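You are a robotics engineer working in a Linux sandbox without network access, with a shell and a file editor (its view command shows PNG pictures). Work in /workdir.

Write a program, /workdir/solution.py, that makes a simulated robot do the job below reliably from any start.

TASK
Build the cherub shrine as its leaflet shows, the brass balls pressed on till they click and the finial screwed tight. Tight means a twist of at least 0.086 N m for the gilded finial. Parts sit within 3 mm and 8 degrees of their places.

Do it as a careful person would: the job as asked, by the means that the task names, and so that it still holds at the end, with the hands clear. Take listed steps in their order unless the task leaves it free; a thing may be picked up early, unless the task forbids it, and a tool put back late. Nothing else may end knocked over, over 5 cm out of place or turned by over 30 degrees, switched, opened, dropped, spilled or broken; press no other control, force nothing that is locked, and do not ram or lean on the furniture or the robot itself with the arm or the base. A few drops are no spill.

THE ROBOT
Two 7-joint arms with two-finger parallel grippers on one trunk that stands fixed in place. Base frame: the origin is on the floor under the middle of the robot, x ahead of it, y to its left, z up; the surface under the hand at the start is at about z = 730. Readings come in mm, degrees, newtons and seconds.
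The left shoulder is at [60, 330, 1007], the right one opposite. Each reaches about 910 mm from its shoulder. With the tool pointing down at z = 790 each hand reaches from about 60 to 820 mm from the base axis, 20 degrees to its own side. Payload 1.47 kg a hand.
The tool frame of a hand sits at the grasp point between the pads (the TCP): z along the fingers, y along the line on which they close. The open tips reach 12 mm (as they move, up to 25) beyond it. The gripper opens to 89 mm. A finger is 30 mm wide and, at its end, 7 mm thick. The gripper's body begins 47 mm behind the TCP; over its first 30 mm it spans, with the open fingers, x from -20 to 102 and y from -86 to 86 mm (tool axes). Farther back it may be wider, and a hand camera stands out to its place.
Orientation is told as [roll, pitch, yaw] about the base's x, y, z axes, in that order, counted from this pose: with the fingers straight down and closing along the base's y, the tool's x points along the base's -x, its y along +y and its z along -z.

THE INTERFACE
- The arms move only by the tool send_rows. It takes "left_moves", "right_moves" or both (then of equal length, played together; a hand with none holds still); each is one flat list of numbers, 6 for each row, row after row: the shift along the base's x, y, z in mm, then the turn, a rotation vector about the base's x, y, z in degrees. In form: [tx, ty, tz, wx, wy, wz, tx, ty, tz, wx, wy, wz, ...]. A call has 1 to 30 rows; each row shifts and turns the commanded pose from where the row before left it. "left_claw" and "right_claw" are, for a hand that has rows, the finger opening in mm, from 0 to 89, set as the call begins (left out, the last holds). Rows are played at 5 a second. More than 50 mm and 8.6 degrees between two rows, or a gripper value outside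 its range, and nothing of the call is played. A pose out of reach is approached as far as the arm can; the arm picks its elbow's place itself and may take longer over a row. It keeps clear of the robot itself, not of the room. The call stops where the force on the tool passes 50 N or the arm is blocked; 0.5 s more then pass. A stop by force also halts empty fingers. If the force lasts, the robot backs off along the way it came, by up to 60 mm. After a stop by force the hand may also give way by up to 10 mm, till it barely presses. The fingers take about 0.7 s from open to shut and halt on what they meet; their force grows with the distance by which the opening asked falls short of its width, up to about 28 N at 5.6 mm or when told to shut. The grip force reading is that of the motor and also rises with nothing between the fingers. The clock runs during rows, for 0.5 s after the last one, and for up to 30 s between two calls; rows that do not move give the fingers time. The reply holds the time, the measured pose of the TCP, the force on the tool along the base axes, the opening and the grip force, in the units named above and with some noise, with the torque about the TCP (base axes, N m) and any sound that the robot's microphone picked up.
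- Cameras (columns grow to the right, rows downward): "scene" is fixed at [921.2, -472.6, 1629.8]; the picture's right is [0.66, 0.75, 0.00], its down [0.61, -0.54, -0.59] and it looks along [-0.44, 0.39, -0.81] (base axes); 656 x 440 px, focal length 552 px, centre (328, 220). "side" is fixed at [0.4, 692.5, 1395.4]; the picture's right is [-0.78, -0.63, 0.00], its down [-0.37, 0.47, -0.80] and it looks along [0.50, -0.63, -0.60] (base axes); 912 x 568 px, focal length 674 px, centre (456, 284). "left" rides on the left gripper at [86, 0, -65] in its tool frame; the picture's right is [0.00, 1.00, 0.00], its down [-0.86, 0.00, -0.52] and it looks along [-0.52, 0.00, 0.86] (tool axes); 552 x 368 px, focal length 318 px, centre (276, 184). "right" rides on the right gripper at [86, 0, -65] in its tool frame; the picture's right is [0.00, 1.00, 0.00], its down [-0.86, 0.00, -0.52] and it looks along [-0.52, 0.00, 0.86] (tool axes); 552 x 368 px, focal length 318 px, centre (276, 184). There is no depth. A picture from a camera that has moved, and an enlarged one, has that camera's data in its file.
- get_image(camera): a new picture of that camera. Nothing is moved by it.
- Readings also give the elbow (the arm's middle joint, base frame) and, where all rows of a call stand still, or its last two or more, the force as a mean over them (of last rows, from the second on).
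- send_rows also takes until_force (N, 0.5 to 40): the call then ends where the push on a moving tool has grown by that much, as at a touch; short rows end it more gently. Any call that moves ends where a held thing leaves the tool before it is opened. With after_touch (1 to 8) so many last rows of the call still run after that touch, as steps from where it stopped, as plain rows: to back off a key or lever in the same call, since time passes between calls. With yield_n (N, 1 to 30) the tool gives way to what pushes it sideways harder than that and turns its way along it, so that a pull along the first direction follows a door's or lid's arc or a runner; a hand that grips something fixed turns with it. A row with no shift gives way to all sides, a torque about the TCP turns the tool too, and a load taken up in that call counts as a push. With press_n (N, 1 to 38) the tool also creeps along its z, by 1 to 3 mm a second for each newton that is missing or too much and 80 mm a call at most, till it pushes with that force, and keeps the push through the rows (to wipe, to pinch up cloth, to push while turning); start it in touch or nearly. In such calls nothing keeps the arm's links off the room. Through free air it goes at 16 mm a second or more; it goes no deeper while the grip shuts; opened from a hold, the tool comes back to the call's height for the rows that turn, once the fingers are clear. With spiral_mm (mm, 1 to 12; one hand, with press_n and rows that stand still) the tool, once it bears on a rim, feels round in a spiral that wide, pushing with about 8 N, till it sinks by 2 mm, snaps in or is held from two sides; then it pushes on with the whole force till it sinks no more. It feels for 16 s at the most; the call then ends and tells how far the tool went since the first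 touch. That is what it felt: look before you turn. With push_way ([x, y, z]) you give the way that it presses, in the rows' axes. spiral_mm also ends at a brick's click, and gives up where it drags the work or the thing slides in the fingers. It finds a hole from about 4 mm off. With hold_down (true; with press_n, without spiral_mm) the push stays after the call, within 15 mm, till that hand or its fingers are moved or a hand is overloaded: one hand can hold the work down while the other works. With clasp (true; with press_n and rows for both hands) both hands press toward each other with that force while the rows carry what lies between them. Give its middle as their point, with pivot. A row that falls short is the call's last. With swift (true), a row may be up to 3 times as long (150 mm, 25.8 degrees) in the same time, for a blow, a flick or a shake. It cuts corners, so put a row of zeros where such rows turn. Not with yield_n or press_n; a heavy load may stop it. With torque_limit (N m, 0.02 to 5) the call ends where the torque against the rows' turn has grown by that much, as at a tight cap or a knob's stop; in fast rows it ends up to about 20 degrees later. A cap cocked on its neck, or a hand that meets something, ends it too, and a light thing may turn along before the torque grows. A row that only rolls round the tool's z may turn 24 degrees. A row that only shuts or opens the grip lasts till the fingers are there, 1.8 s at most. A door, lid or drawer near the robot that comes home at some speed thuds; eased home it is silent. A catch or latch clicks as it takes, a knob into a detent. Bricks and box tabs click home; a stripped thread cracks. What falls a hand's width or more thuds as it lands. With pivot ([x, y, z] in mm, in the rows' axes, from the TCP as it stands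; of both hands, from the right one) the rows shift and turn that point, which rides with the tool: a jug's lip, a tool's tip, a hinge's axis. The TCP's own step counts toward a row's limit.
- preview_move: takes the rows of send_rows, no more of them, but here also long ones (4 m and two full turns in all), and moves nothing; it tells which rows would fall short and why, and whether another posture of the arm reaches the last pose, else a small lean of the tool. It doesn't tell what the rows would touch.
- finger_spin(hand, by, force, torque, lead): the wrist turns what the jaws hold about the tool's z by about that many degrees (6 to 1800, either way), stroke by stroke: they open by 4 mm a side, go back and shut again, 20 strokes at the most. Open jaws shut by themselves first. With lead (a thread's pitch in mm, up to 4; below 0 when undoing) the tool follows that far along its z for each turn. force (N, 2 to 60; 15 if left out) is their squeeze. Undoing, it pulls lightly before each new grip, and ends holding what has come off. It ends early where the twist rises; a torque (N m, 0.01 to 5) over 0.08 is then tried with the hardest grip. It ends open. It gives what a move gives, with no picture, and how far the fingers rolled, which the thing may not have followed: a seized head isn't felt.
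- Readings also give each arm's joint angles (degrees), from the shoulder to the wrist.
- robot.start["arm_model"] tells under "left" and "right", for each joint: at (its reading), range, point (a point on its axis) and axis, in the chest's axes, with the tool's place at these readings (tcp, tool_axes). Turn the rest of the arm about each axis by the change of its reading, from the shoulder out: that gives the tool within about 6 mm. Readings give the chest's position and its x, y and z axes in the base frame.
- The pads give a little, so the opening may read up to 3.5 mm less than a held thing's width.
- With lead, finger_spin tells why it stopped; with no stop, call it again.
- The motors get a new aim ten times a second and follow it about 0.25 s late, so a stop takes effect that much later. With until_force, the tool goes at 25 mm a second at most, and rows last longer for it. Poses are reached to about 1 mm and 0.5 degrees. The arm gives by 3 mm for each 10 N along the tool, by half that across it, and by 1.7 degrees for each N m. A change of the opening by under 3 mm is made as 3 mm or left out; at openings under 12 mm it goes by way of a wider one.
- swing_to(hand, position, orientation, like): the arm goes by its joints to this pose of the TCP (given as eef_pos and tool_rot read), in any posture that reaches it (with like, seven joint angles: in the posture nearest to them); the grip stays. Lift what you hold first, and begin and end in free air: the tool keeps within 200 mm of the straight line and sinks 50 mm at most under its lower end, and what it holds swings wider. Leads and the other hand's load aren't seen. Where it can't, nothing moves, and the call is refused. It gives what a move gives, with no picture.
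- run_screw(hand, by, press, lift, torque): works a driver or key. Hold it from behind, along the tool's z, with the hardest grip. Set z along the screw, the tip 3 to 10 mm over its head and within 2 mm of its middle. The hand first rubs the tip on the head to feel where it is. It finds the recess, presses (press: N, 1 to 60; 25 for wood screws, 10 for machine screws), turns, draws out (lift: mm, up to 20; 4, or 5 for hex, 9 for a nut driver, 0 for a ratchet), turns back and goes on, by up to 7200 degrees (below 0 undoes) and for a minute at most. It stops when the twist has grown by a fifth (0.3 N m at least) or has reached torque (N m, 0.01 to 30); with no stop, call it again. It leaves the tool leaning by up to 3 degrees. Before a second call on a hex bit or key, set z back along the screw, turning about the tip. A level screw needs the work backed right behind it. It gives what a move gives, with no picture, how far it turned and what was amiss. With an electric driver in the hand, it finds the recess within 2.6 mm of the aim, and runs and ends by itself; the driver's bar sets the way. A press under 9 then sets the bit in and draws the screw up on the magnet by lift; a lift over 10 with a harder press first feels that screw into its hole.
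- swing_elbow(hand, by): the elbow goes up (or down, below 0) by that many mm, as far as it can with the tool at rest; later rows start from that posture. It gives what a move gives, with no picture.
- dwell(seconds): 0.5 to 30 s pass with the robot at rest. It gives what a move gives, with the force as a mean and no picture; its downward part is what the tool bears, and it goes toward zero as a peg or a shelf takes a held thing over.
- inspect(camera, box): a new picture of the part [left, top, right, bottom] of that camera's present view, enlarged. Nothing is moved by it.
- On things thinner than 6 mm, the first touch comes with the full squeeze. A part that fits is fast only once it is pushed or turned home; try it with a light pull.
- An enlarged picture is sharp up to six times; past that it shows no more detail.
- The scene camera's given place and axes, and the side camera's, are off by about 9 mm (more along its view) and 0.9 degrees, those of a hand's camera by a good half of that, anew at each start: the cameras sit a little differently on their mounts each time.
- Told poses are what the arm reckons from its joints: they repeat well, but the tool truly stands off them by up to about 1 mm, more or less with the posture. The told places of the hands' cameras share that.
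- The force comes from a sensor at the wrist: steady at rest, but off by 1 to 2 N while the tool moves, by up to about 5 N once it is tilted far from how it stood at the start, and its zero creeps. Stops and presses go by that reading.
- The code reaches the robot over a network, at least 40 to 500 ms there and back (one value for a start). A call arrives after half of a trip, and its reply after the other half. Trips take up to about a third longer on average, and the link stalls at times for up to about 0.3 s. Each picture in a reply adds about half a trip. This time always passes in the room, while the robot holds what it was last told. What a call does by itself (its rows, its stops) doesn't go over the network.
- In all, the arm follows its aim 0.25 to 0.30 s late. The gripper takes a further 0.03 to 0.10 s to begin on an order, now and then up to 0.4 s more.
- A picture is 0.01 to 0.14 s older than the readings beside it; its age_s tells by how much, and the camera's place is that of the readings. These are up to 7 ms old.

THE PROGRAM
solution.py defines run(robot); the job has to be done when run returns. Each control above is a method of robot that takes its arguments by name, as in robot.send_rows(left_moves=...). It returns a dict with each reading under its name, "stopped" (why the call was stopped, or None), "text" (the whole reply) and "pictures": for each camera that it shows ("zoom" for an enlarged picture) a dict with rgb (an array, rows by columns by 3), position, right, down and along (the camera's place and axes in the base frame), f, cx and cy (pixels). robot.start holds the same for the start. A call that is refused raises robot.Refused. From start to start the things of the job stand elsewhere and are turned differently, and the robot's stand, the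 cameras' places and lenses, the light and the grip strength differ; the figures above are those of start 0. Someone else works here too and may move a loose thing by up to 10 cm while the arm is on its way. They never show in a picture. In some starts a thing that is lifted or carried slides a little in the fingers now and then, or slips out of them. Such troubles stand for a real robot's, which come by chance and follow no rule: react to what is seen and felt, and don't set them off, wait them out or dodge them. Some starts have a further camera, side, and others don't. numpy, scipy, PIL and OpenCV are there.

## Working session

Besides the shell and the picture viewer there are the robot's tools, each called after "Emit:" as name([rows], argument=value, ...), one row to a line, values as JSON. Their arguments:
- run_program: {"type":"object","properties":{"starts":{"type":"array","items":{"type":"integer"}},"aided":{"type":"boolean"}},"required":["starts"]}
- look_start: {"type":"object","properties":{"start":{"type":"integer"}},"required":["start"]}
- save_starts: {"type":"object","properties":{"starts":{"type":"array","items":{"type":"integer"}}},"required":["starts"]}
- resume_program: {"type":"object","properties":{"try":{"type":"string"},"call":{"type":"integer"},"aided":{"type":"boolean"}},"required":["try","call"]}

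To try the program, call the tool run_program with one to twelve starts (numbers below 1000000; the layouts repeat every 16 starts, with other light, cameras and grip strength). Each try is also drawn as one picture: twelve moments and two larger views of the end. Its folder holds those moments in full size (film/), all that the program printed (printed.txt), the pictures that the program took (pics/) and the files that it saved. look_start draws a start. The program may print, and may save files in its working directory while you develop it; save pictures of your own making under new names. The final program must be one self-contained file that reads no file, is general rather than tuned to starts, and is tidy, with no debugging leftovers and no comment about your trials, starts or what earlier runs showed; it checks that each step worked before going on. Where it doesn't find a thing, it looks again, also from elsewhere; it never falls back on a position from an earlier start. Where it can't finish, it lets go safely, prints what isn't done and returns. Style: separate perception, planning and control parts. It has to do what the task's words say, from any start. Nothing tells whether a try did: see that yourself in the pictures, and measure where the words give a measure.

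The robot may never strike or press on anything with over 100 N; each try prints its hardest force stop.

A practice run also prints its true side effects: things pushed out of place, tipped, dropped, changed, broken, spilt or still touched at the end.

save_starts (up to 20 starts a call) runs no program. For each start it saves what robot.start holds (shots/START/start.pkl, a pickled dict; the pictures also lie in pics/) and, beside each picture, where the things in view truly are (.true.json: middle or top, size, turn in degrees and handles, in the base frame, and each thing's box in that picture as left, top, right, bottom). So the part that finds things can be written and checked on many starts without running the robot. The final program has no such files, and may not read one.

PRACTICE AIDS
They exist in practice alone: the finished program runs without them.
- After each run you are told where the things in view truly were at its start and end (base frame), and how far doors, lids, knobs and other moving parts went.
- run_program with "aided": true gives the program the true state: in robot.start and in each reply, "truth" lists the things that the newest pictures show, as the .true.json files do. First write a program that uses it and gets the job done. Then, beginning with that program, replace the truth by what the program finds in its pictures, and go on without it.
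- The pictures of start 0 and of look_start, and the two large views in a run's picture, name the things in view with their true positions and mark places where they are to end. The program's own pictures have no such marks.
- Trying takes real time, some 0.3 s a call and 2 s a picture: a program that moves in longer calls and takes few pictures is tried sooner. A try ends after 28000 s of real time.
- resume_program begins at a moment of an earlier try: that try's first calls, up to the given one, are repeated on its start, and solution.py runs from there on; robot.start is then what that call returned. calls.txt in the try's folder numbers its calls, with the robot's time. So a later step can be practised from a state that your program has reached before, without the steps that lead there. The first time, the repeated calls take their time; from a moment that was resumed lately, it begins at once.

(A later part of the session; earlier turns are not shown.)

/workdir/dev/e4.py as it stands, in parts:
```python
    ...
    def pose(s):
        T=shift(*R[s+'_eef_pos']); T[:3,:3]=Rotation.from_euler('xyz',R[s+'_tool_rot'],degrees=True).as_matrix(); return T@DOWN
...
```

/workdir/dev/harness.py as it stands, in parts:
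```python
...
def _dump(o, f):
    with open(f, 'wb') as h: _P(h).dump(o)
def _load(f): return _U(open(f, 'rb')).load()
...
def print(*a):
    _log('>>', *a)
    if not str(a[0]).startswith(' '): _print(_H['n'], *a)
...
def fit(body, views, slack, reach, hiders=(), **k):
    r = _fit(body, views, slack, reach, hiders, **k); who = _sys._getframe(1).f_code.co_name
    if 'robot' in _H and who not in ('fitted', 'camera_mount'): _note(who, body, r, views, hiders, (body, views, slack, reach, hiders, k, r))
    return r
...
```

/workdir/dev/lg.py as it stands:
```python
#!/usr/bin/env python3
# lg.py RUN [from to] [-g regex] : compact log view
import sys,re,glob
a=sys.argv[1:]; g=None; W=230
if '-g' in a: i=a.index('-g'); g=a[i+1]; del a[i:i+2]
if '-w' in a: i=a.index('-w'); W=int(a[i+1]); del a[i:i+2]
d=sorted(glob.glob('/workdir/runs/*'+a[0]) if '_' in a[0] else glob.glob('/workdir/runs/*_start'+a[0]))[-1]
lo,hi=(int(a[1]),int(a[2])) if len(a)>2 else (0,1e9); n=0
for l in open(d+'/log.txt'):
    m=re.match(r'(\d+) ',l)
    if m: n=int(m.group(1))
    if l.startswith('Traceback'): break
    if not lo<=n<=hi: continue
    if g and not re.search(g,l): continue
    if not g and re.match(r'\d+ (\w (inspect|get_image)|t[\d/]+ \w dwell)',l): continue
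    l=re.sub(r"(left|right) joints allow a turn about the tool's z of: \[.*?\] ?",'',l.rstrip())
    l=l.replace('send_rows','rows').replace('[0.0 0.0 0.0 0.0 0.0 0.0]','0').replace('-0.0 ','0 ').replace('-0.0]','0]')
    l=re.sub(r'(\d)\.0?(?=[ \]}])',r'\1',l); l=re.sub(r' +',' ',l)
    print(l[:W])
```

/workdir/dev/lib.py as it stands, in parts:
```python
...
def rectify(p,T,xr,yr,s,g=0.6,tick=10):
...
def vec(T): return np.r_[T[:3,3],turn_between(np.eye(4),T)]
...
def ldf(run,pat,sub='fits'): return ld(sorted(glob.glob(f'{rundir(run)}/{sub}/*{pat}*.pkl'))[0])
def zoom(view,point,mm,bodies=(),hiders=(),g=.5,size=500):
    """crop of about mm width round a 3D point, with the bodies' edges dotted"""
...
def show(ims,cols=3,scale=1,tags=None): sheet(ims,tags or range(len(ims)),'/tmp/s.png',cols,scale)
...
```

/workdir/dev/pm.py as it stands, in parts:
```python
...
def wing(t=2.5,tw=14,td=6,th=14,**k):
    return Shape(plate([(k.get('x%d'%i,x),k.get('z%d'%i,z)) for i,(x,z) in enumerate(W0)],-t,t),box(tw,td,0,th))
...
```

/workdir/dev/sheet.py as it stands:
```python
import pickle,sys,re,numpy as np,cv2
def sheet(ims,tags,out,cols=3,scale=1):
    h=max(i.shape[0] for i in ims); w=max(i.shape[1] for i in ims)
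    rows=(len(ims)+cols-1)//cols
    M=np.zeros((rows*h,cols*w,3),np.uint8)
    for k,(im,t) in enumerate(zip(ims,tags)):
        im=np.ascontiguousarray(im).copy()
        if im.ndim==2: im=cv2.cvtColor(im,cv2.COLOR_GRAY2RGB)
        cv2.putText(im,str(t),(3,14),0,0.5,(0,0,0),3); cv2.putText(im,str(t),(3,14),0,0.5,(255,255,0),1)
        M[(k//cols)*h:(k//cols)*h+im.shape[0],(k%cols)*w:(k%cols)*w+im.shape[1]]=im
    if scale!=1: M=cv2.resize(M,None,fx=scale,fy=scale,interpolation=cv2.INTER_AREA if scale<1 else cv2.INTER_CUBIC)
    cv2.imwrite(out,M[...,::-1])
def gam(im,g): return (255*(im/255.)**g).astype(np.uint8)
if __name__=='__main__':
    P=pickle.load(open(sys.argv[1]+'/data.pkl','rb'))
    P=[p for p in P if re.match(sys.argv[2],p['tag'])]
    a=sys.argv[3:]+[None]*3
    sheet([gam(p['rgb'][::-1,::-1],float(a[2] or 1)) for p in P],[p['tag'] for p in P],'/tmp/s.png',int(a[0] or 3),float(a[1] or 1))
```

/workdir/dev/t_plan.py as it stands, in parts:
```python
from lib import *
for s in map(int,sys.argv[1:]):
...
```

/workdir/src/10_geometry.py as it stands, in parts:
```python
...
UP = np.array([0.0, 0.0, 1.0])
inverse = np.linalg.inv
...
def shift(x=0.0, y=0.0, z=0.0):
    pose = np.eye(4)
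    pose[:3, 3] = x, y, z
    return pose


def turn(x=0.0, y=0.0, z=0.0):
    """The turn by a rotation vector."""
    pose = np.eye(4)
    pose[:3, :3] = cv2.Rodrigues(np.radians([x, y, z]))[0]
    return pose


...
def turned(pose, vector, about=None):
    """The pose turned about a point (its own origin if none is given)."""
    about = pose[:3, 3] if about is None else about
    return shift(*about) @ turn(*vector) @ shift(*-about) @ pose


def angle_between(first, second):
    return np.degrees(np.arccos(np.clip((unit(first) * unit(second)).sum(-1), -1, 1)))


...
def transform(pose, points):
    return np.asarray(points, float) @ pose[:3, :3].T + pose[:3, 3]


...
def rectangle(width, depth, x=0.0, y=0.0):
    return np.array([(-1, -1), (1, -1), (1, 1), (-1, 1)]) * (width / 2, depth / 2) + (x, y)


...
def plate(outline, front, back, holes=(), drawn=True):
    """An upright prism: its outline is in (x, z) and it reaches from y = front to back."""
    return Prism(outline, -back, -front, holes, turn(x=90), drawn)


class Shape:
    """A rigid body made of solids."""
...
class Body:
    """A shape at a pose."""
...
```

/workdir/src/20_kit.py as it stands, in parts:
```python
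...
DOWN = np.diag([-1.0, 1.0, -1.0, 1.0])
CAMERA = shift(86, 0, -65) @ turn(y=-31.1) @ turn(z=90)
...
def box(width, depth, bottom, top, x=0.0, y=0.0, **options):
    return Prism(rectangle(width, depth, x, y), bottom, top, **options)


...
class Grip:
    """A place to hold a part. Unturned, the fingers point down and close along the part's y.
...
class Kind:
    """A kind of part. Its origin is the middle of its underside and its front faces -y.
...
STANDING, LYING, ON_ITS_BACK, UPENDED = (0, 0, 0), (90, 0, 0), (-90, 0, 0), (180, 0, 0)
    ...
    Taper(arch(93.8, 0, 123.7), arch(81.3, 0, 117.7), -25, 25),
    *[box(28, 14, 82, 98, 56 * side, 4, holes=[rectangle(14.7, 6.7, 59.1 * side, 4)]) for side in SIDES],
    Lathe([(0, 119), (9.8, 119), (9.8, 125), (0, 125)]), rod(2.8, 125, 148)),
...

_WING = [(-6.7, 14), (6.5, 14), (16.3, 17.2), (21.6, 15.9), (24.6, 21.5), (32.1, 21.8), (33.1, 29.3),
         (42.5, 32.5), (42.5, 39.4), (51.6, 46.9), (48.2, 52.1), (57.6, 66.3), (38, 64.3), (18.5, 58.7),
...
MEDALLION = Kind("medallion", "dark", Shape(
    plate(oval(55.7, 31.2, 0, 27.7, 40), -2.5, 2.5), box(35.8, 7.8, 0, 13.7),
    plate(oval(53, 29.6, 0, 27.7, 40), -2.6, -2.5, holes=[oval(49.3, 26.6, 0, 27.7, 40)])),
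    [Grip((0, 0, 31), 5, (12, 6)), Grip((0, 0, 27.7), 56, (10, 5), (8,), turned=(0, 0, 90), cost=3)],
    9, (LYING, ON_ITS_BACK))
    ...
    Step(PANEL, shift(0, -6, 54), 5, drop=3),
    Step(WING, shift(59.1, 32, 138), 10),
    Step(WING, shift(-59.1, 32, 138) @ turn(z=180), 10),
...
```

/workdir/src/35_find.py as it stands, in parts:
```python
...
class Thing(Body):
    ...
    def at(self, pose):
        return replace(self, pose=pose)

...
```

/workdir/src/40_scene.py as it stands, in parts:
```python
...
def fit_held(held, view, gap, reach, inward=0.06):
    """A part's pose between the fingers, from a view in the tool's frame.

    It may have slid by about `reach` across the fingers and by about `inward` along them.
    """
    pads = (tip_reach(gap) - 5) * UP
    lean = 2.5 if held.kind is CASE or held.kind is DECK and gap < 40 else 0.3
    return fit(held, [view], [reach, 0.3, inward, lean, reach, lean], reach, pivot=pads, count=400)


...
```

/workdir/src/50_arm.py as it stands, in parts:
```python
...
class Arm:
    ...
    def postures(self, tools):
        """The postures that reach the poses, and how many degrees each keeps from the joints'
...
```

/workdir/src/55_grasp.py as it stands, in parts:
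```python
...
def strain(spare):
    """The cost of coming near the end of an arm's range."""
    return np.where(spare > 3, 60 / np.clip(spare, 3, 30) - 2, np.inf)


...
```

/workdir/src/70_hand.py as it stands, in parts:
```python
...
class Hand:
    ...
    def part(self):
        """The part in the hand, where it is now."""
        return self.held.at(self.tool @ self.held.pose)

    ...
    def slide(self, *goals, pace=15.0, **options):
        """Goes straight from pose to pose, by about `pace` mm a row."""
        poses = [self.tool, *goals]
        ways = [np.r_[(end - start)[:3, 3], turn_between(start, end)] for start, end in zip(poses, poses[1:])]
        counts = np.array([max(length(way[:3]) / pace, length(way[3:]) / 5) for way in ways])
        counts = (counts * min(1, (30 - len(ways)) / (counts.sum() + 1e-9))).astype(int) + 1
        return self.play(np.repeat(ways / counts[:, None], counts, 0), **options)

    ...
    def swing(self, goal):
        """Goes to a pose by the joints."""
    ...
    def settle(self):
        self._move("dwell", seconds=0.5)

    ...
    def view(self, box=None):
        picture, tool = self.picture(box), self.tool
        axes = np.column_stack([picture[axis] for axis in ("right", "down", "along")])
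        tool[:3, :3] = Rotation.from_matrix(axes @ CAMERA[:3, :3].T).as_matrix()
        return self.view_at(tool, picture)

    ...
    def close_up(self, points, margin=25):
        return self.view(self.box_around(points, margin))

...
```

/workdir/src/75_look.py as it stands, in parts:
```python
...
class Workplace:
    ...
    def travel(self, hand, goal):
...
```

View /tmp/s.png

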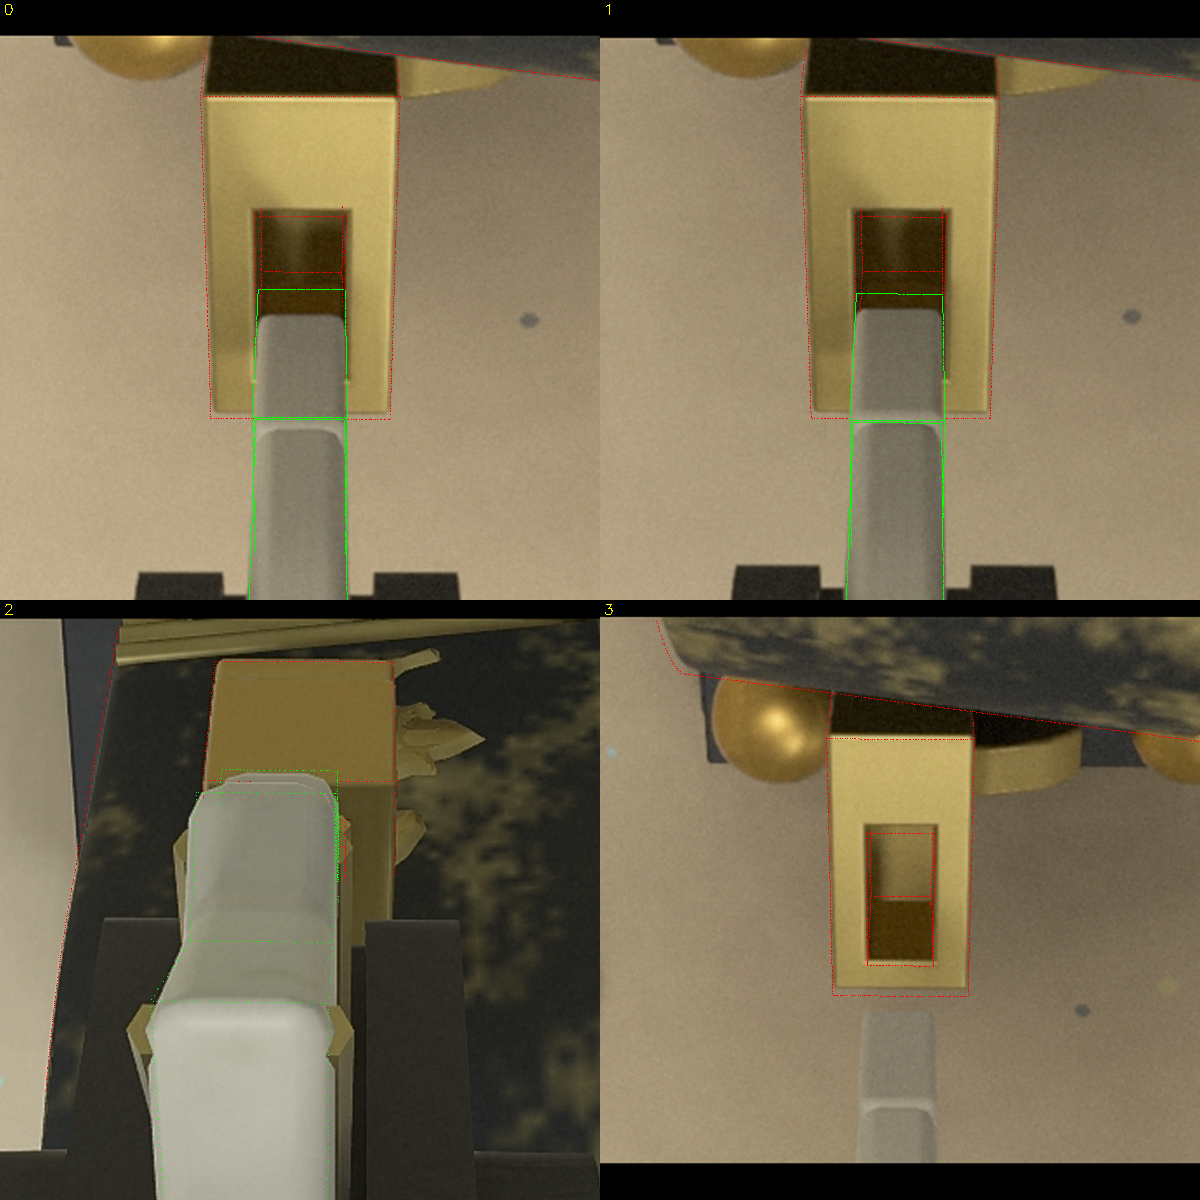

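```bash
cd /workdir; cat src/75_look.py src/58_route.py; cat dev/x1.py; cat dev/mk.sh; ls runs/021_start10/ck
```

```text
# ---------------------------------------------------------------------------
# Control: getting about and looking for things
# ---------------------------------------------------------------------------

QUARTERS = [(left, top, left + 288, top + 192) for top in (0, 176) for left in (0, 264)]
ROUND_THE_BOARD = [(-110, 120), (-110, 360), (130, 360), (110, 120),
                   (110, -120), (110, -330), (-110, -330), (-110, -120)]
ROUND_THE_TABLE = [(0, -240), (-100, -480), (130, -480), (200, -220), (0, 0), (-150, 0),
                   (200, 0), (200, 240), (0, 240), (0, 420)]


class Workplace:
    """The two hands and what they know of the scene. One hand works at a time while the other rests."""

    def __init__(self, robot):
        link = Link(robot)
        self.hands = {hand.arm: hand for hand in (Hand(link, "left"), Hand(link, "right"))}
        self.scene = None

    def obstacles(self, hand):
        return self.scene.bodies() + robot_bodies(hand.arm, self.hands)

    def travel(self, hand, goal):
        load = load_balls(hand.gap, hand.held)
        poses = route(hand.arm, hand.reading("joint angles"), goal, load, self.obstacles(hand))
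        if poses is None:
            hand.arm.shun(goal)
            raise Setback(f"the {hand.side} arm has no clear way")
        for pose in poses:
            hand.swing(pose)

    def park(self, hand):
        if length(hand.way_to(hand.arm.rest)) > 10:
            self.travel(hand, hand.arm.rest)

    def go(self, hand, goal):
        for other in self.hands.values():
            if other is not hand:
                self.park(other)
        if length(hand.way_to(goal)) > 2:
            self.travel(hand, goal)
            hand.settle()

    def get_ready(self):
        """Calibrates the cameras on the fingers and finds the bench."""
        ahead, down = [], []
        for hand in self.hands.values():
            hand.swing(shift(400, 170 * hand.arm.outward, 1180) @ DOWN @ turn(y=-40))
        for hand in self.hands.values():
            shots = []
            for gap, box in ((60, (96, 128, 456, 368)), (25, (141, 188, 411, 368))):
                hand.set_gap(gap)
                shots.append((hand.view(box), hand.gap))
            hand.mount = camera_mount(shots)
            ahead.append(hand.view())
        for x, y, z in ((330, 170, 1180), (380, 260, 1230), (300, 120, 1250)):
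            for hand in self.hands.values():
                hand.slide(shift(x, y * hand.arm.outward, z) @ DOWN, claw=15)
                hand.settle()
                down.append(hand.view())
                hand.cast = down[-1].cast = colour_cast(down[-1])
            self.scene = find_bench(down, ahead)
            if self.scene:
                return
        raise Setback("the board and the leaflet aren't in sight")

    def look_at(self, point, distance, earlier=(), boxes=(None,)):
        options = {hand: viewpoint(arm, hand.reading("joint angles"), point, distance, hand_balls(WIDEST),
                                   self.obstacles(hand), earlier) for arm, hand in self.hands.items() if not hand.held}
        hand = min(options, key=lambda hand: options[hand][0] + 3 * (length(hand.way_to(hand.arm.rest)) < 10))
        cost, tool = options[hand]
        if np.isinf(cost):
            return []
        self.go(hand, tool)
        return [hand.view(box) for box in boxes]

    def look_round(self, point, distance, count=3):
        """Views of a point from different sides."""
        views = []
        for _ in range(count):
            views += self.look_at(point, distance, [view.eye for view in views])
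        return views

    def survey(self, stations):
        views = []
        for station in stations:
            views += self.look_at(transform(self.scene.board.pose, (*station, 0)), 400, boxes=QUARTERS)
        for view in views:
            view.doubt = 0.6
        self.scene.take_stock(views, self.scene.board.middle, 800)

    def search(self, thing, radius):
        """Forgets a thing and looks closely at what lies round its place."""
        if thing in self.scene.loose:
            self.scene.loose.remove(thing)
        centre = np.r_[thing.middle[:2], LEVELS[1] + 0.5 * thing.shape.radius]
        self.scene.take_stock(self.look_round(centre, 170 + 0.8 * radius + 1.5 * thing.shape.radius), centre, radius)

    def surplus(self):
        return self.scene.surplus([hand.held for hand in self.hands.values() if hand.held])

    def review(self):
        """While parts are missing, looks closely at what may have been mistaken or passed over."""
        visited = []
        while -self.surplus() and len(visited) < 7:
            surplus = self.surplus()
            colours = {kind.colour for kind in -surplus}
            large = any(kind in LARGE for kind in -surplus)
            suspects = sorted((thing for thing in self.scene.loose if surplus[thing.kind] > 0),
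                              key=lambda thing: thing.support)
            suspects[2:2] = [doubt for doubt in self.scene.doubts
                             if doubt.kind.colour in colours or large and doubt.kind in LARGE][:3]
            suspects = [thing for thing in suspects if all(length(thing.middle - place) > 25 for place in visited)]
            if not suspects:
                break
            visited.append(suspects[0].middle)
            self.search(suspects[0], 50)

    def find_again(self, thing):
        """Finds a thing that has been moved or dropped."""
        if thing.kind is not PLINTH:
            self.search(thing, 170)
            self.review()
        elif not any(self.scene.find_shrine(self.look_round(thing.middle, distance)) for distance in (400, 480)):
            raise Setback("the shrine is nowhere to be seen", thing)

    def hunt(self, kind):
        """Goes over the table till a part of a kind is known."""
        for stations in (ROUND_THE_BOARD, ROUND_THE_TABLE):
            self.survey(stations)
            self.review()
            if not -self.surplus():
                break
        if not any(thing.kind is kind for thing in (*self.scene.loose, *self.scene.shrine[:1])):
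            raise Setback(f"no {kind.name} is to be seen")
# ---------------------------------------------------------------------------
# Planning: ways through free air, and places to look from
# ---------------------------------------------------------------------------

MARGIN = 25.0


def load_balls(gap, held):
    """Balls that cover the hand and the part in it, in the tool's frame."""
    if held is None:
        return hand_balls(round(gap))
    axes = [np.linspace(low, high, int((high - low) / 30) + 2) for low, high in zip(held.shape.low, held.shape.high)]
    points = transform(held.pose, np.stack(np.meshgrid(*axes), -1).reshape(-1, 3))
    return np.r_[hand_balls(round(gap)), np.c_[points, np.ones(len(points))]]


def room_at(arm, postures, load, bodies):
    balls = np.concatenate([carried_balls(arm.tools(postures), load), arm.balls(postures)], 1)
    return clearance(balls, bodies, MARGIN)


def swing_is_clear(arm, start, end, load, bodies, margin):
    """Whether the joints can go straight from one posture to another; near its ends the way may be tight."""
    postures = np.linspace(start, end, int(abs(end - start) @ (5, 5, 3, 4, 2, 2, 1) / 6) + 3)
    places, room = arm.tools(postures)[:, :3, 3], room_at(arm, postures, load, bodies)
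    needed = np.min([room[index] + 0.2 * length(places - places[index]) for index in (0, -1)], axis=0)
    bulge = length(places - np.linspace(places[0], places[-1], len(places))).max()
    sag = places[[0, -1], 2].min() - places[:, 2].min()
    return bulge < 170 and sag < 35 and (room > 0.85 * np.minimum(needed, margin) - 1).all()


def route(arm, start, goal, load, bodies, margin=MARGIN):
    """The poses through which an arm can swing from a posture to a goal, or None."""
    here = arm.tools(start[None])[0]
    halfway = arm.tools((start + arm.postures(goal[None])[0]) / 2)[0]
    poses = [here, goal]
    for pose, up, inward in itertools.product((here, goal, halfway), (0, 40, 90, 160, 250), (-90, 0, 70, 160)):
        poses.append(shift(*up * UP + inward * unit((arm.shoulder - pose[:3, 3]) * (1, 1, 0))) @ pose)
    poses += [shift(*transform(turn(z=bearing), (80, 0, 30))) @ pose
              for pose in (here, goal) for bearing in range(0, 360, 45)]
    poses += [pose @ shift(z=-back) for pose in (here, goal) for back in (60, 130)]
    poses = np.array(poses + [arm.rest])
    postures, spare = arm.postures(poses)
    postures[0] = start
    usable = (spare > 3) & (room_at(arm, postures, load, bodies) >= margin) | (np.arange(len(poses)) < 2)
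    poses, postures = poses[usable], postures[usable]
    places = poses[:, :3, 3]
    times = 1.3 + abs(postures[:, None] - postures).max(-1) / 55 + length(places[:, None] - places) / 200
    checked = set()
    while True:
        totals, next_of = csgraph.dijkstra(times, indices=1, return_predecessors=True)
        if np.isinf(totals[0]):
            return route(arm, start, goal, load, bodies, 0.45 * margin) if margin > 10 else None
        stops = [0]
        while stops[-1] != 1:
            stops.append(next_of[stops[-1]])
        for leg in zip(stops, stops[1:]):
            if leg not in checked and not swing_is_clear(arm, *postures[list(leg)], load, bodies, margin):
                times[leg] = times[leg[::-1]] = np.inf
                break
            checked.add(leg)
        else:
            return poses[stops[1:]]


def viewpoint(arm, start, point, distance, load, bodies, earlier=()):
    """The cost and the tool's pose of the best look down at a point, from elsewhere than the earlier eyes."""
    slants = [(0, 0)] + list(itertools.product((15, 30, 45), range(0, 360, 45)))
    cameras = np.array([shift(*point) @ turn(z=bearing) @ turn(y=slant) @ turn(z=roll - bearing) @ DOWN @ shift(z=-distance)
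                        for slant, bearing in slants for roll in range(0, 360, 30)])
    tools, eyes = cameras @ inverse(CAMERA), cameras[:, :3, 3]
    postures, spare = arm.postures(tools)
    costs = strain(spare) + 0.2 * angle_between(eyes - point, UP) + abs(postures - start).max(1) / 55
    for eye in earlier:
        costs += 0.6 * np.maximum(30 - angle_between(eyes - point, eye - point), 0)
    sights = np.linspace(point + 40 * unit(eyes - point), eyes, 12, axis=1)
    costs += 15 - clearance(np.dstack([sights, np.zeros(sights.shape[:2])]), bodies, 15)
    costs[room_at(arm, postures, load, bodies) < MARGIN] = np.inf
    return costs.min(), tools[costs.argmin()]


def vantages(arm, above, load, bodies):
    """Poses beside the one above a seat, in free air, the nearest first."""
    ahead = turn(z=yaw_of(above))
    offsets = sorted(itertools.product(range(-135, 136, 45), range(-135, 136, 45), (0, 40, 100)), key=length)
    tools = np.array([shift(*transform(ahead, offset)) @ above for offset in offsets])
    postures, spare = arm.postures(tools)
    usable = (spare > 3) & (abs(postures - postures[0]).max(1) < 60) & (room_at(arm, postures, load, bodies) > 15)
    usable[0] = True
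    return tools[usable]

def _resume(robot):
    b, step = _load('/workdir/runs/018_start10/ck/0315_do.pkl'); b.unchecked = None
    for a in b.hands: a.shunned = []
    b.build(); b.finish(); print(len(b.scene.shrine), b.faults)
#!/bin/bash
# mk.sh [final | extra.py ...]
cd /workdir
python3 - "$@" <<'P'
import glob,sys
s='\n\n'.join(open(f).read().strip('\n')+'\n' for f in sorted(glob.glob('src/*.py')))
if sys.argv[1:]!=['final']: s+=''.join(open(f).read() for f in ['dev/harness.py']+sys.argv[1:])
open('solution.py','w').write(s); compile(s,'solution.py','exec')
P
0000_do.pkl
0009_seat.pkl
0019_insert.pkl
0038_recover.pkl
0039_do.pkl
0039_seat.pkl
0048_insert.pkl
0068_recover.pkl
0069_do.pkl
0069_seat.pkl
0078_insert.pkl
0105_recover.pkl
0122_do.pkl
0122_stock.pkl
0130_seat.pkl
0141_insert.pkl
0173_do.pkl
0182_seat.pkl
0192_insert.pkl
0197_check_seat.pkl
0197_do.pkl
0206_do.pkl
0216_seat.pkl
0225_insert.pkl
0230_do.pkl
0239_seat.pkl
0248_insert.pkl
0305_recover.pkl
0306_do.pkl
0306_seat.pkl
0314_insert.pkl
0344_do.pkl
0353_seat.pkl
0362_insert.pkl
0368_do.pkl
0385_do.pkl
0395_seat.pkl
0404_insert.pkl
0413_screw_on.pkl
0418_do.pkl
0427_seat.pkl
0436_insert.pkl
0441_do.pkl
0452_seat.pkl
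0460_insert.pkl
0465_do.pkl
0473_seat.pkl
0482_insert.pkl
0487_do.pkl
0496_seat.pkl
0505_insert.pkl
0510_do.pkl
0519_seat.pkl
0528_insert.pkl
```

```bash
cd /workdir; cat > dev/x2.py <<'E'

def _resume(robot):
    b, hand, step, near = _load('/workdir/runs/021_start10/ck/0248_insert.pkl')
    other = [h for h in b.hands.values() if h is not hand][0]
    hand.slide(shift(z=60) @ hand.tool)
    b.travel(hand, shift(480, -140, 1130) @ DOWN); hand.settle()
    out = [hand.close_up(hand.part.foot, 40), hand.view()]
    point = transform(hand.part.pose, (15, 0, 20))
    for slant, bearing in ((75, 90), (60, 120)):
        cams = np.array([shift(*point) @ turn(z=bearing) @ turn(y=slant) @ turn(z=roll) @ DOWN @ shift(z=-230) for roll in range(0, 360, 15)])
        tools = cams @ inverse(CAMERA); p, spare = other.arm.postures(tools)
        cost = strain(spare) + .1 * angle_between(tools[:, :3, 2], -UP)
        other.swing(tools[cost.argmin()]); other.settle()
        out.append(other.close_up(hand.part.corners, 10))
        out.append(other.close_up(hand.part.foot + 12 * UP, 10))
    _dump((out, hand.part, hand.tool), 'wing.pkl')
E
dev/mk.sh dev/x2.py
```

```text
(no output)
```

Emit:
resume_program(try="021_start10", call=563)

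```text
start 10: the program ran to its end; ended at 843 s after 13 calls; force stops 0; side effects: shrine wing0 is still touched; picture: runs/022_start10/film.png
truly, at the start (base frame, mm): black plinth middle [478.0, 3.0, 777.0], turned -89.0 degrees; turned leg middle [358.0, 223.0, 757.0], turned -79.0 degrees; turned leg middle [355.0, 51.0, 757.0], turned -64.0 degrees; turned leg middle [636.0, 138.0, 757.0], turned -80.0 degrees; turned leg middle [440.0, 342.0, 757.0], turned 12.0 degrees; black deck middle [480.0, 225.0, 757.0], turned -90.0 degrees; gilded timer case middle [579.0, 489.0, 755.0], turned 179.0 degrees; cherub panel middle [617.0, -300.0, 807.0], turned -90.0 degrees; resin wing middle [610.0, -172.0, 775.0], turned -90.0 degrees; candle cup middle [502.0, -172.0, 753.0], turned -95.0 degrees; little candle middle [378.0, -97.0, 766.0], turned -50.0 degrees; resin wing middle [540.0, -172.0, 775.0], turned -90.0 degrees; candle cup middle [644.0, -211.0, 753.0], turned 81.0 degrees; little candle middle [570.0, -290.0, 766.0], turned -105.0 degrees; halo cog middle [590.0, 160.0, 748.0], turned -90.0 degrees; oval medallion middle [540.0, -290.0, 764.0], turned -90.0 degrees
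truly, at the end (base frame, mm): black plinth middle [477.0, 4.0, 777.0], turned -89.0 degrees; turned leg middle [465.0, 74.0, 777.0], turned -78.0 degrees; turned leg middle [525.0, 75.0, 777.0], turned -154.0 degrees; turned leg middle [468.0, -66.0, 777.0], turned -50.0 degrees; turned leg middle [529.0, -65.0, 777.0], turned -18.0 degrees; black deck middle [497.0, 4.0, 807.0], turned -89.0 degrees; gilded timer case middle [504.0, 5.0, 870.0], turned -89.0 degrees; cherub panel middle [467.0, 4.0, 861.0], turned -89.0 degrees; resin wing middle [495.0, -139.0, 1115.0], turned 0.0 degrees; candle cup middle [501.0, -172.0, 753.0], turned -95.0 degrees; little candle middle [377.0, -97.0, 766.0], turned -51.0 degrees; resin wing middle [510.0, -81.0, 913.0], turned -89.0 degrees; candle cup middle [642.0, -211.0, 753.0], turned 81.0 degrees; little candle middle [568.0, -290.0, 766.0], turned -106.0 degrees; halo cog middle [589.0, 160.0, 748.0], turned -90.0 degrees; oval medallion middle [538.0, -290.0, 764.0], turned -90.0 degrees
calls 13 robot s 842.2 real 23 cpu 1
```

```bash
cd /workdir/dev; cat > /tmp/x.py <<'E'
from lib import *
V,part,tool=ld('/workdir/runs/022_start10/wing.pkl')
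r=fit(part,[V[2],V[4]],[3]*6,4); part=part.at(r.pose); r=fit(part,[V[2],V[4]],[1]*6,.6); print(r.support,vec(inverse(tool)@r.pose))
ims=[]
for v in (V[2],V[3]):
    p=dict(T=v.pose,f=v.focal,cx=v.centre[0]+.5,cy=v.centre[1]+.5,rgb=v.rgb)
    xr,yr,s=((-15,65),(-5,75),9) if v is V[2] else ((-10,30),(-5,35),18)
    im=rectify(p,r.pose@turn(x=90),xr,yr,s,1,tick=5)
    for O in (np.add(_WING,(0,.8)),np.array([(-6.9,0),(6.9,0),(6.9,14.8),(-6.9,14.8)])):
        cv2.polylines(im,[np.round(np.c_[(O[:,0]-xr[0])*s,(yr[1]-O[:,1])*s]).astype(np.int32)],True,(255,0,0),1)
    ims.append(im)
show(ims,2)
E
sed -i 's/^from lib import \*/from lib import *\nfrom lib import _WING/' /tmp/x.py; python3 - < /tmp/x.py
```

```text
0.3394659527409066 [ 10.19   0.56  49.61  -0.14 179.32  -0.27]
```

View /tmp/s.png

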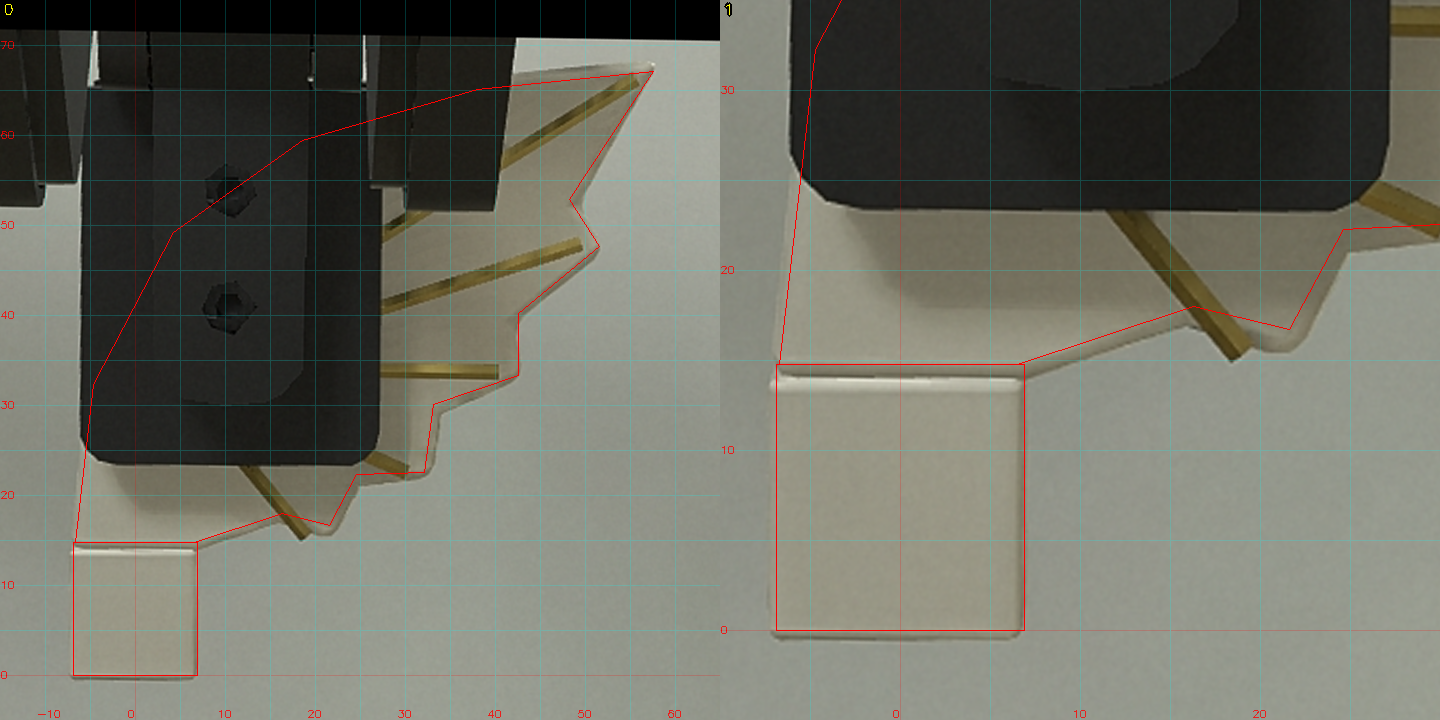

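```bash
cd /workdir/dev; cat ed.py; cat > /tmp/x.py <<'E'
from ed import *
import re
p='/workdir/src/20_kit.py'; s=open(p).read()
a=s.index('_WING = ['); b=s.index('TOOTH = ')
s=s[:a]+'''_WING = [(-6.9, 13.7), (6.9, 13.7), (16.3, 17.4), (21.8, 15.8), (24.8, 21.5), (32.5, 22.3), (33.6, 29.7),
         (42.8, 33.2), (42.7, 40), (52, 47.5), (48.7, 53), (57.8, 67.2), (38, 65), (18.5, 59.5),
         (4.2, 49.2), (-4.9, 32.3)]
_TAB = [(-6.35, 0), (6.35, 0), (7, 0.65), (7, 13.7), (-7, 13.7), (-7, 0.65)]
WING = Kind("wing", "white", Shape(plate(_WING, -2.8, 2.8), plate(_TAB, -3, 3)),
            [Grip((12, 0, 37), 5.6, (12, 6))], 14, (LYING, ON_ITS_BACK), play=0.4)

'''+s[b:]
s=s.replace("box(28, 14, 82, 98, 56 * side, 4, holes=[rectangle(14.7, 6.7, 59.1 * side, 4)])","box(27.2, 13.8, 82, 98, 56.4 * side, 4, holes=[rectangle(15.2, 7.2, 59 * side, 4)])")
s=s.replace("59.1, 32","59, 32")
open(p,'w').write(s)
p='/workdir/src/40_scene.py'; s=open(p).read()
s=s.replace('''    It may have slid by about `reach` across the fingers and by about `inward` along them.
''','''    It may have slid by about `reach` across the fingers and by about `inward` along them.
    Small flat parts are seen edge-on, which doesn't show how they are turned.
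''').replace('''    return fit(held, [view], [reach, 0.3, inward, lean, reach, lean]''','''    swing = 0.2 if held.kind in (WING, MEDALLION) else reach
    return fit(held, [view], [reach, 0.3, inward, lean, swing, lean]''')
open(p,'w').write(s)
E
python3 - < /tmp/x.py; grep -n "def foot" -A5 ../src/*.py; grep -h "medallion" ../runs/*/log.txt | grep -E "FIT|peck|MOVE" | cut -c1-150 | tail -32; for r in 021_start10 018_start4 020_start5 019_start10; do echo $r; python3 lg.py $r -g "FIT.*(held_case|glance_at_case|host_deck)|peck timer|MOVE.*timer" -w 140 | tail -16; done
```

```text
def sub(p,*pairs):
    p='/workdir/'+p; s=open(p).read()
    for a,b in zip(pairs[::2],pairs[1::2]):
        assert s.count(a)==1,(p,s.count(a),a)
        s=s.replace(a,b)
    open(p,'w').write(s)
def between(p,a,b,new):
    p='/workdir/'+p; s=open(p).read(); assert s.count(a)==1,(p,s.count(a),a); i=s.index(a); j=s.index(b,i+1) if b else len(s)
    open(p,'w').write(s[:i]+new+s[j:])
../src/35_find.py:157:    def foot(self):
../src/35_find.py-158-        """The corners of its underside."""
../src/35_find.py-159-        return self.corners[self.shape.corners[:, 2] < 0.1]
../src/35_find.py-160-
../src/35_find.py-161-    def angle_to(self, pose):
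../src/35_find.py-162-        """By how much it is turned from a pose, as far as that can be told."""
  FIT 1394_233_is_gone_medallion sup 0.66 ext 1027 moved [ 0.12  0.08  0.03  0.   -0.    0.03]
  FIT 1456_239_is_gone_medallion sup 0.65 ext 1001 moved [ 0.04  0.25 -0.02  0.   -0.   -0.61]
  FIT 1506_245_is_gone_medallion sup 0.65 ext 1027 moved [ 0.22 -0.02  0.06  0.   -0.   -0.12]
  FIT 1568_251_is_gone_medallion sup 0.64 ext 1001 moved [ 0.25  0.28 -0.02  0.   -0.   -0.62]
  FIT 1629_257_is_gone_medallion sup 0.65 ext 1027 moved [ 0.09  0.03  0.06  0.   -0.    0.04]
  FIT 1691_263_is_gone_medallion sup 0.65 ext 1002 moved [ 0.06  0.4  -0.03  0.   -0.   -0.7 ]
  FIT 1752_269_is_gone_medallion sup 0.65 ext 1027 moved [ 0.18 -0.    0.07  0.   -0.   -0.02]
  FIT 1814_275_is_gone_medallion sup 0.65 ext 1002 moved [ 0.04  0.28  0.    0.   -0.   -0.56]
  FIT 0595_109_is_gone_medallion sup 0.30 ext 1008 moved [ 0.24  0.02 -0.06  0.    0.    0.09]
  FIT 0720_117_is_gone_medallion sup 0.66 ext 599 moved [-1.27  0.12  0.24  0.   -0.   -0.25]
  FIT 0869_123_is_gone_medallion sup 0.66 ext 1172 moved [ 0.2  -0.32  0.04 -0.   -0.   -0.42]
  FIT 0931_131_is_gone_medallion sup 0.66 ext 603 moved [-1.09 -0.02  0.28  0.   -0.   -0.44]
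  FIT 1082_141_is_gone_medallion sup 0.55 ext 1017 moved [-0.31 -0.27  0.16  0.   -0.   -0.52]
  FIT 1144_149_is_gone_medallion sup 0.67 ext 1005 moved [-0.91  0.01  0.37 -0.    0.   -0.2 ]
  FIT 1286_159_is_gone_medallion sup 0.66 ext 1173 moved [ 0.13 -0.17  0.08 -0.    0.   -0.22]
  FIT 1348_167_is_gone_medallion sup 0.68 ext 599 moved [-1.1   0.03  0.24  0.   -0.   -0.23]
  FIT 1501_179_is_gone_medallion sup 0.66 ext 1173 moved [ 0.23 -0.06  0.08  0.    0.   -0.28]
  FIT 1563_187_is_gone_medallion sup 0.71 ext 853 moved [-1.6   0.4   0.32  0.   -0.   -0.36]
  FIT 1674_196_is_gone_medallion sup 0.62 ext 939 moved [-2.82  0.54 -0.18  0.   -0.   -0.19]
  FIT 1797_204_is_gone_medallion sup 0.68 ext 996 moved [-2.68  0.49 -0.09 -0.    0.   -0.21]
  FIT 1949_215_is_gone_medallion sup 0.68 ext 1172 moved [ 0.21 -0.26  0.03  0.   -0.   -0.4 ]
  FIT 2011_223_is_gone_medallion sup 0.42 ext 852 moved [ 0.6   4.11 -0.05  0.    0.    1.08]
MOVE right medallion [539, -290, 763] up1.0 s0.71 -> [424.   1. 775.] cost 19.2 w 56 lean 22.0 22.0
  FIT 0515_186_pick_medallion sup 0.65 ext 432 moved [-3.61 -0.8  -0.22  0.   -0.   -0.81]
  FIT 0515_187_pick_medallion sup 0.57 ext 212 moved [ 0.37  0.   -0.08  0.   -0.    0.23]
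  FIT 0523_190_fit_held_medallion sup 0.57 ext 486 moved [-0.49 -0.09  0.14 -0.03 -2.6  -0.07]
  FIT 0523_191_fit_held_medallion sup 0.58 ext 487 moved [-0.49 -0.08  0.14  0.01 -2.89 -0.11]
  FIT 0523_192_fit_held_medallion sup 0.58 ext 487 moved [-0.3  -0.09 -0.04 -0.01 -3.15 -0.11]
  FIT 0523_193_fit_held_medallion sup 0.58 ext 488 moved [-0.04 -0.02  0.03 -0.06  0.04 -0.05]
  FIT 0528_194_fit_held_medallion sup 0.57 ext 195 moved [ 0.01 -0.    0.05  0.02 -0.65 -0.09]
>> peck medallion IN [-0.51 -0.46  0.83  0.03  0.15  0.05]
  FIT 0534_196_glance_at_medallion sup 0.52 ext 432 moved [-1.11  0.27 -0.    0.    0.   -0.09]
021_start10
 FIT 0135_043_fit_held_case sup 0.55 ext 493 moved [-0.24 0.35 -0.27 -0.48 -0.66 -0.07]
 FIT 0135_044_fit_held_case sup 0.54 ext 489 moved [ 0.22 -0.07 -0.06 0.14 0.27 0.03]
 FIT 0136_045_follow_host_deck sup 0.73 ext 1616 moved [-0.18 0.26 0 0 -0 -0.07]
 FIT 0136_046_follow_host_deck sup 0.73 ext 1611 moved [-0.18 0.26 0 0 -0 -0.07]
 FIT 0141_047_fit_held_case sup 0.58 ext 334 moved [ 0.09 0.23 0.03 0.1 0.01 -0.36]
 FIT 0141_048_follow_host_deck sup 0.73 ext 1800 moved [ 0.53 -0.46 0 0 -0 0.02]
>> peck timer case rim [-0.21 -0.07 -8.64 -0.03 0.13 0.06]
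>> peck timer case rim [ 0.09 0.43 -8.74 -0.03 0.03 0.06]
>> peck timer case rim [-1.41 -0.97 -8.84 -0.03 0.03 0.06]
>> peck timer case IN [ 0.99 -0.87 0.06 -0.13 -0.07 0.06]
 FIT 0173_049_glance_at_case sup 0.62 ext 671 moved [-0.77 0.82 -0 0 0 -0.16]
 FIT 0188_058_follow_host_deck sup 0.54 ext 1596 moved [-0.13 -0.07 -0 0 0 -0.06]
 FIT 0188_059_follow_host_deck sup 0.54 ext 1596 moved [-0.14 -0.07 -0 0 0 -0.06]
 FIT 0192_061_follow_host_deck sup 0.55 ext 1685 moved [ 0.1 0.1 -0 -0 0 -0.03]
 FIT 0206_065_follow_host_deck sup 0.34 ext 2448 moved [-0.64 0.72 -0 -0 -0 -0.18]
 FIT 0206_066_follow_host_deck sup 0.34 ext 2452 moved [-0.66 0.76 -0 -0 -0 -0.19]
018_start4
MOVE left timer case [738, 199, 816] up1 s0.59 -> [624 -50 870] cost 2.4 w 50 lean 0 0.0
 FIT 0358_090_fit_held_case sup 0.55 ext 511 moved [ 0.02 0.48 -0.03 -0.2 0.2 -0.14]
 FIT 0358_091_fit_held_case sup 0.56 ext 516 moved [ 0 0.47 -0.04 -0.21 0.19 -0.12]
 FIT 0359_092_follow_host_deck sup 0.60 ext 470 moved [0.23 0.66 0 0 0 0.22]
 FIT 0359_093_follow_host_deck sup 0.61 ext 469 moved [0.26 0.79 0 0 0 0.32]
 FIT 0362_094_fit_held_case sup 0.64 ext 398 moved [-0 -0.01 0.01 -0.14 -0.21 0.05]
 FIT 0362_095_follow_host_deck sup 0.62 ext 630 moved [ 0.3 0.13 0 0 0 -0.02]
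>> peck timer case 0 [-0.51 0.01 -9.39 0.16 0.04 0.05]
>> peck timer case 1 [ 0.29 0.21 -0.99 0.06 0.02 0.05]
 FIT 0370_096_glance_at_case sup 0.67 ext 782 moved [-0.4 -0.13 0 0 0 -0.08]
 FIT 0385_103_follow_host_deck sup 0.57 ext 1086 moved [ 0.59 0.29 0 -0 0 0.11]
 FIT 0385_104_follow_host_deck sup 0.56 ext 1076 moved [ 0.57 0.32 0 -0 0 0.1 ]
 FIT 0391_106_follow_host_deck sup 0.55 ext 1342 moved [ 0.01 -0.03 0 -0 0 -0.01]
020_start5
019_start10
```

```bash
cd /workdir/dev; cat > /tmp/x.py <<'E'
from lib import *
ims=[]
for run,a,b in (('021_start10','0141_047','0141_048'),):
    body,views,sl,re,hid,kw,res=ldf(run,a)
    cb,cv_,sl2,re2,hid2,kw2,res2=ldf(run,b)
    v=cv_[-1]; tool=v.pose@inverse(views[0].pose)
    w=Body(body.shape,tool@res.pose); c=Body(cb.shape,res2.pose)
    print(vec(tool),vec(res.pose),'eye',v.eye, 'deck',vec(c.pose), 'case in deck', vec(inverse(c.pose)@w.pose))
    e=transform(inverse(c.pose),v.eye); print(e); y=8+25*np.sign(e[1])
    ims.append(zoom(v,transform(c.pose,(0,y,12)),170,[c,w],size=600,g=.55))
    ims.append(zoom(v,transform(c.pose,(42,y,12)),45,[c,w],size=600,g=.45))
    v=cv_[1]
    ims.append(zoom(v,transform(c.pose,(0,8,12)),170,[c],size=600,g=.55))
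    ims.append(zoom(v,transform(c.pose,(40,8,12)),70,[c],size=600,g=.45))
show(ims,2)
E
python3 - < /tmp/x.py; cd ..; python3 dev/lg.py 021_start10 141 172 -w 200 -g "TOUCH|peck"
```

```text
[ 504.2     4.1   929.4   128.5  -125.9     1.06] [ -1.54   1.05 117.21 179.63  -0.62   0.99] eye [502.24 -85.71 998.95] deck [496.7    3.82 792.13  -0.     0.   -88.84] case in deck [-0.55  7.28 20.04  0.03  0.08  0.41]
[ 89.63   3.74 206.81]
146 t682/958 l rows {until_force: 3 moves: 13x[0 0 -12.6 0 0 0]} -> [505.2 3.8 922] [-0.5 0.6 90.7] F[-0.3 0.1 0.7] g49.8 T[0.04 -0.03 0.01] stopped in row 6 (left hand): TOUCH
>> peck timer case rim [-0.21 -0.07 -8.64 -0.03 0.13 0.06]
151 t688/968 l rows {until_force: 3 moves: 13x[0 0 -12.8 0 0 0]} -> [504.9 3.3 922.1] [-0.4 0.6 90.7] F[-0.2 -0.4 0.9] g49.8 T[0.12 -0.01 0.02] stopped in row 6 (left hand): TOUCH
>> peck timer case rim [ 0.09 0.43 -8.74 -0.03 0.03 0.06]
161 t699/986 l rows {until_force: 3 moves: 13x[0 0 -13.3 0 0 0]} -> [506.4 4.7 922.2] [-0.4 0.6 90.7] F[0 -0.2 0.7] g49.8 T[0.07 -0.01 0.02] stopped in row 6 (left hand): TOUCH
>> peck timer case rim [-1.41 -0.97 -8.84 -0.03 0.03 0.06]
>> peck timer case IN [ 0.99 -0.87 0.06 -0.13 -0.07 0.06]
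```

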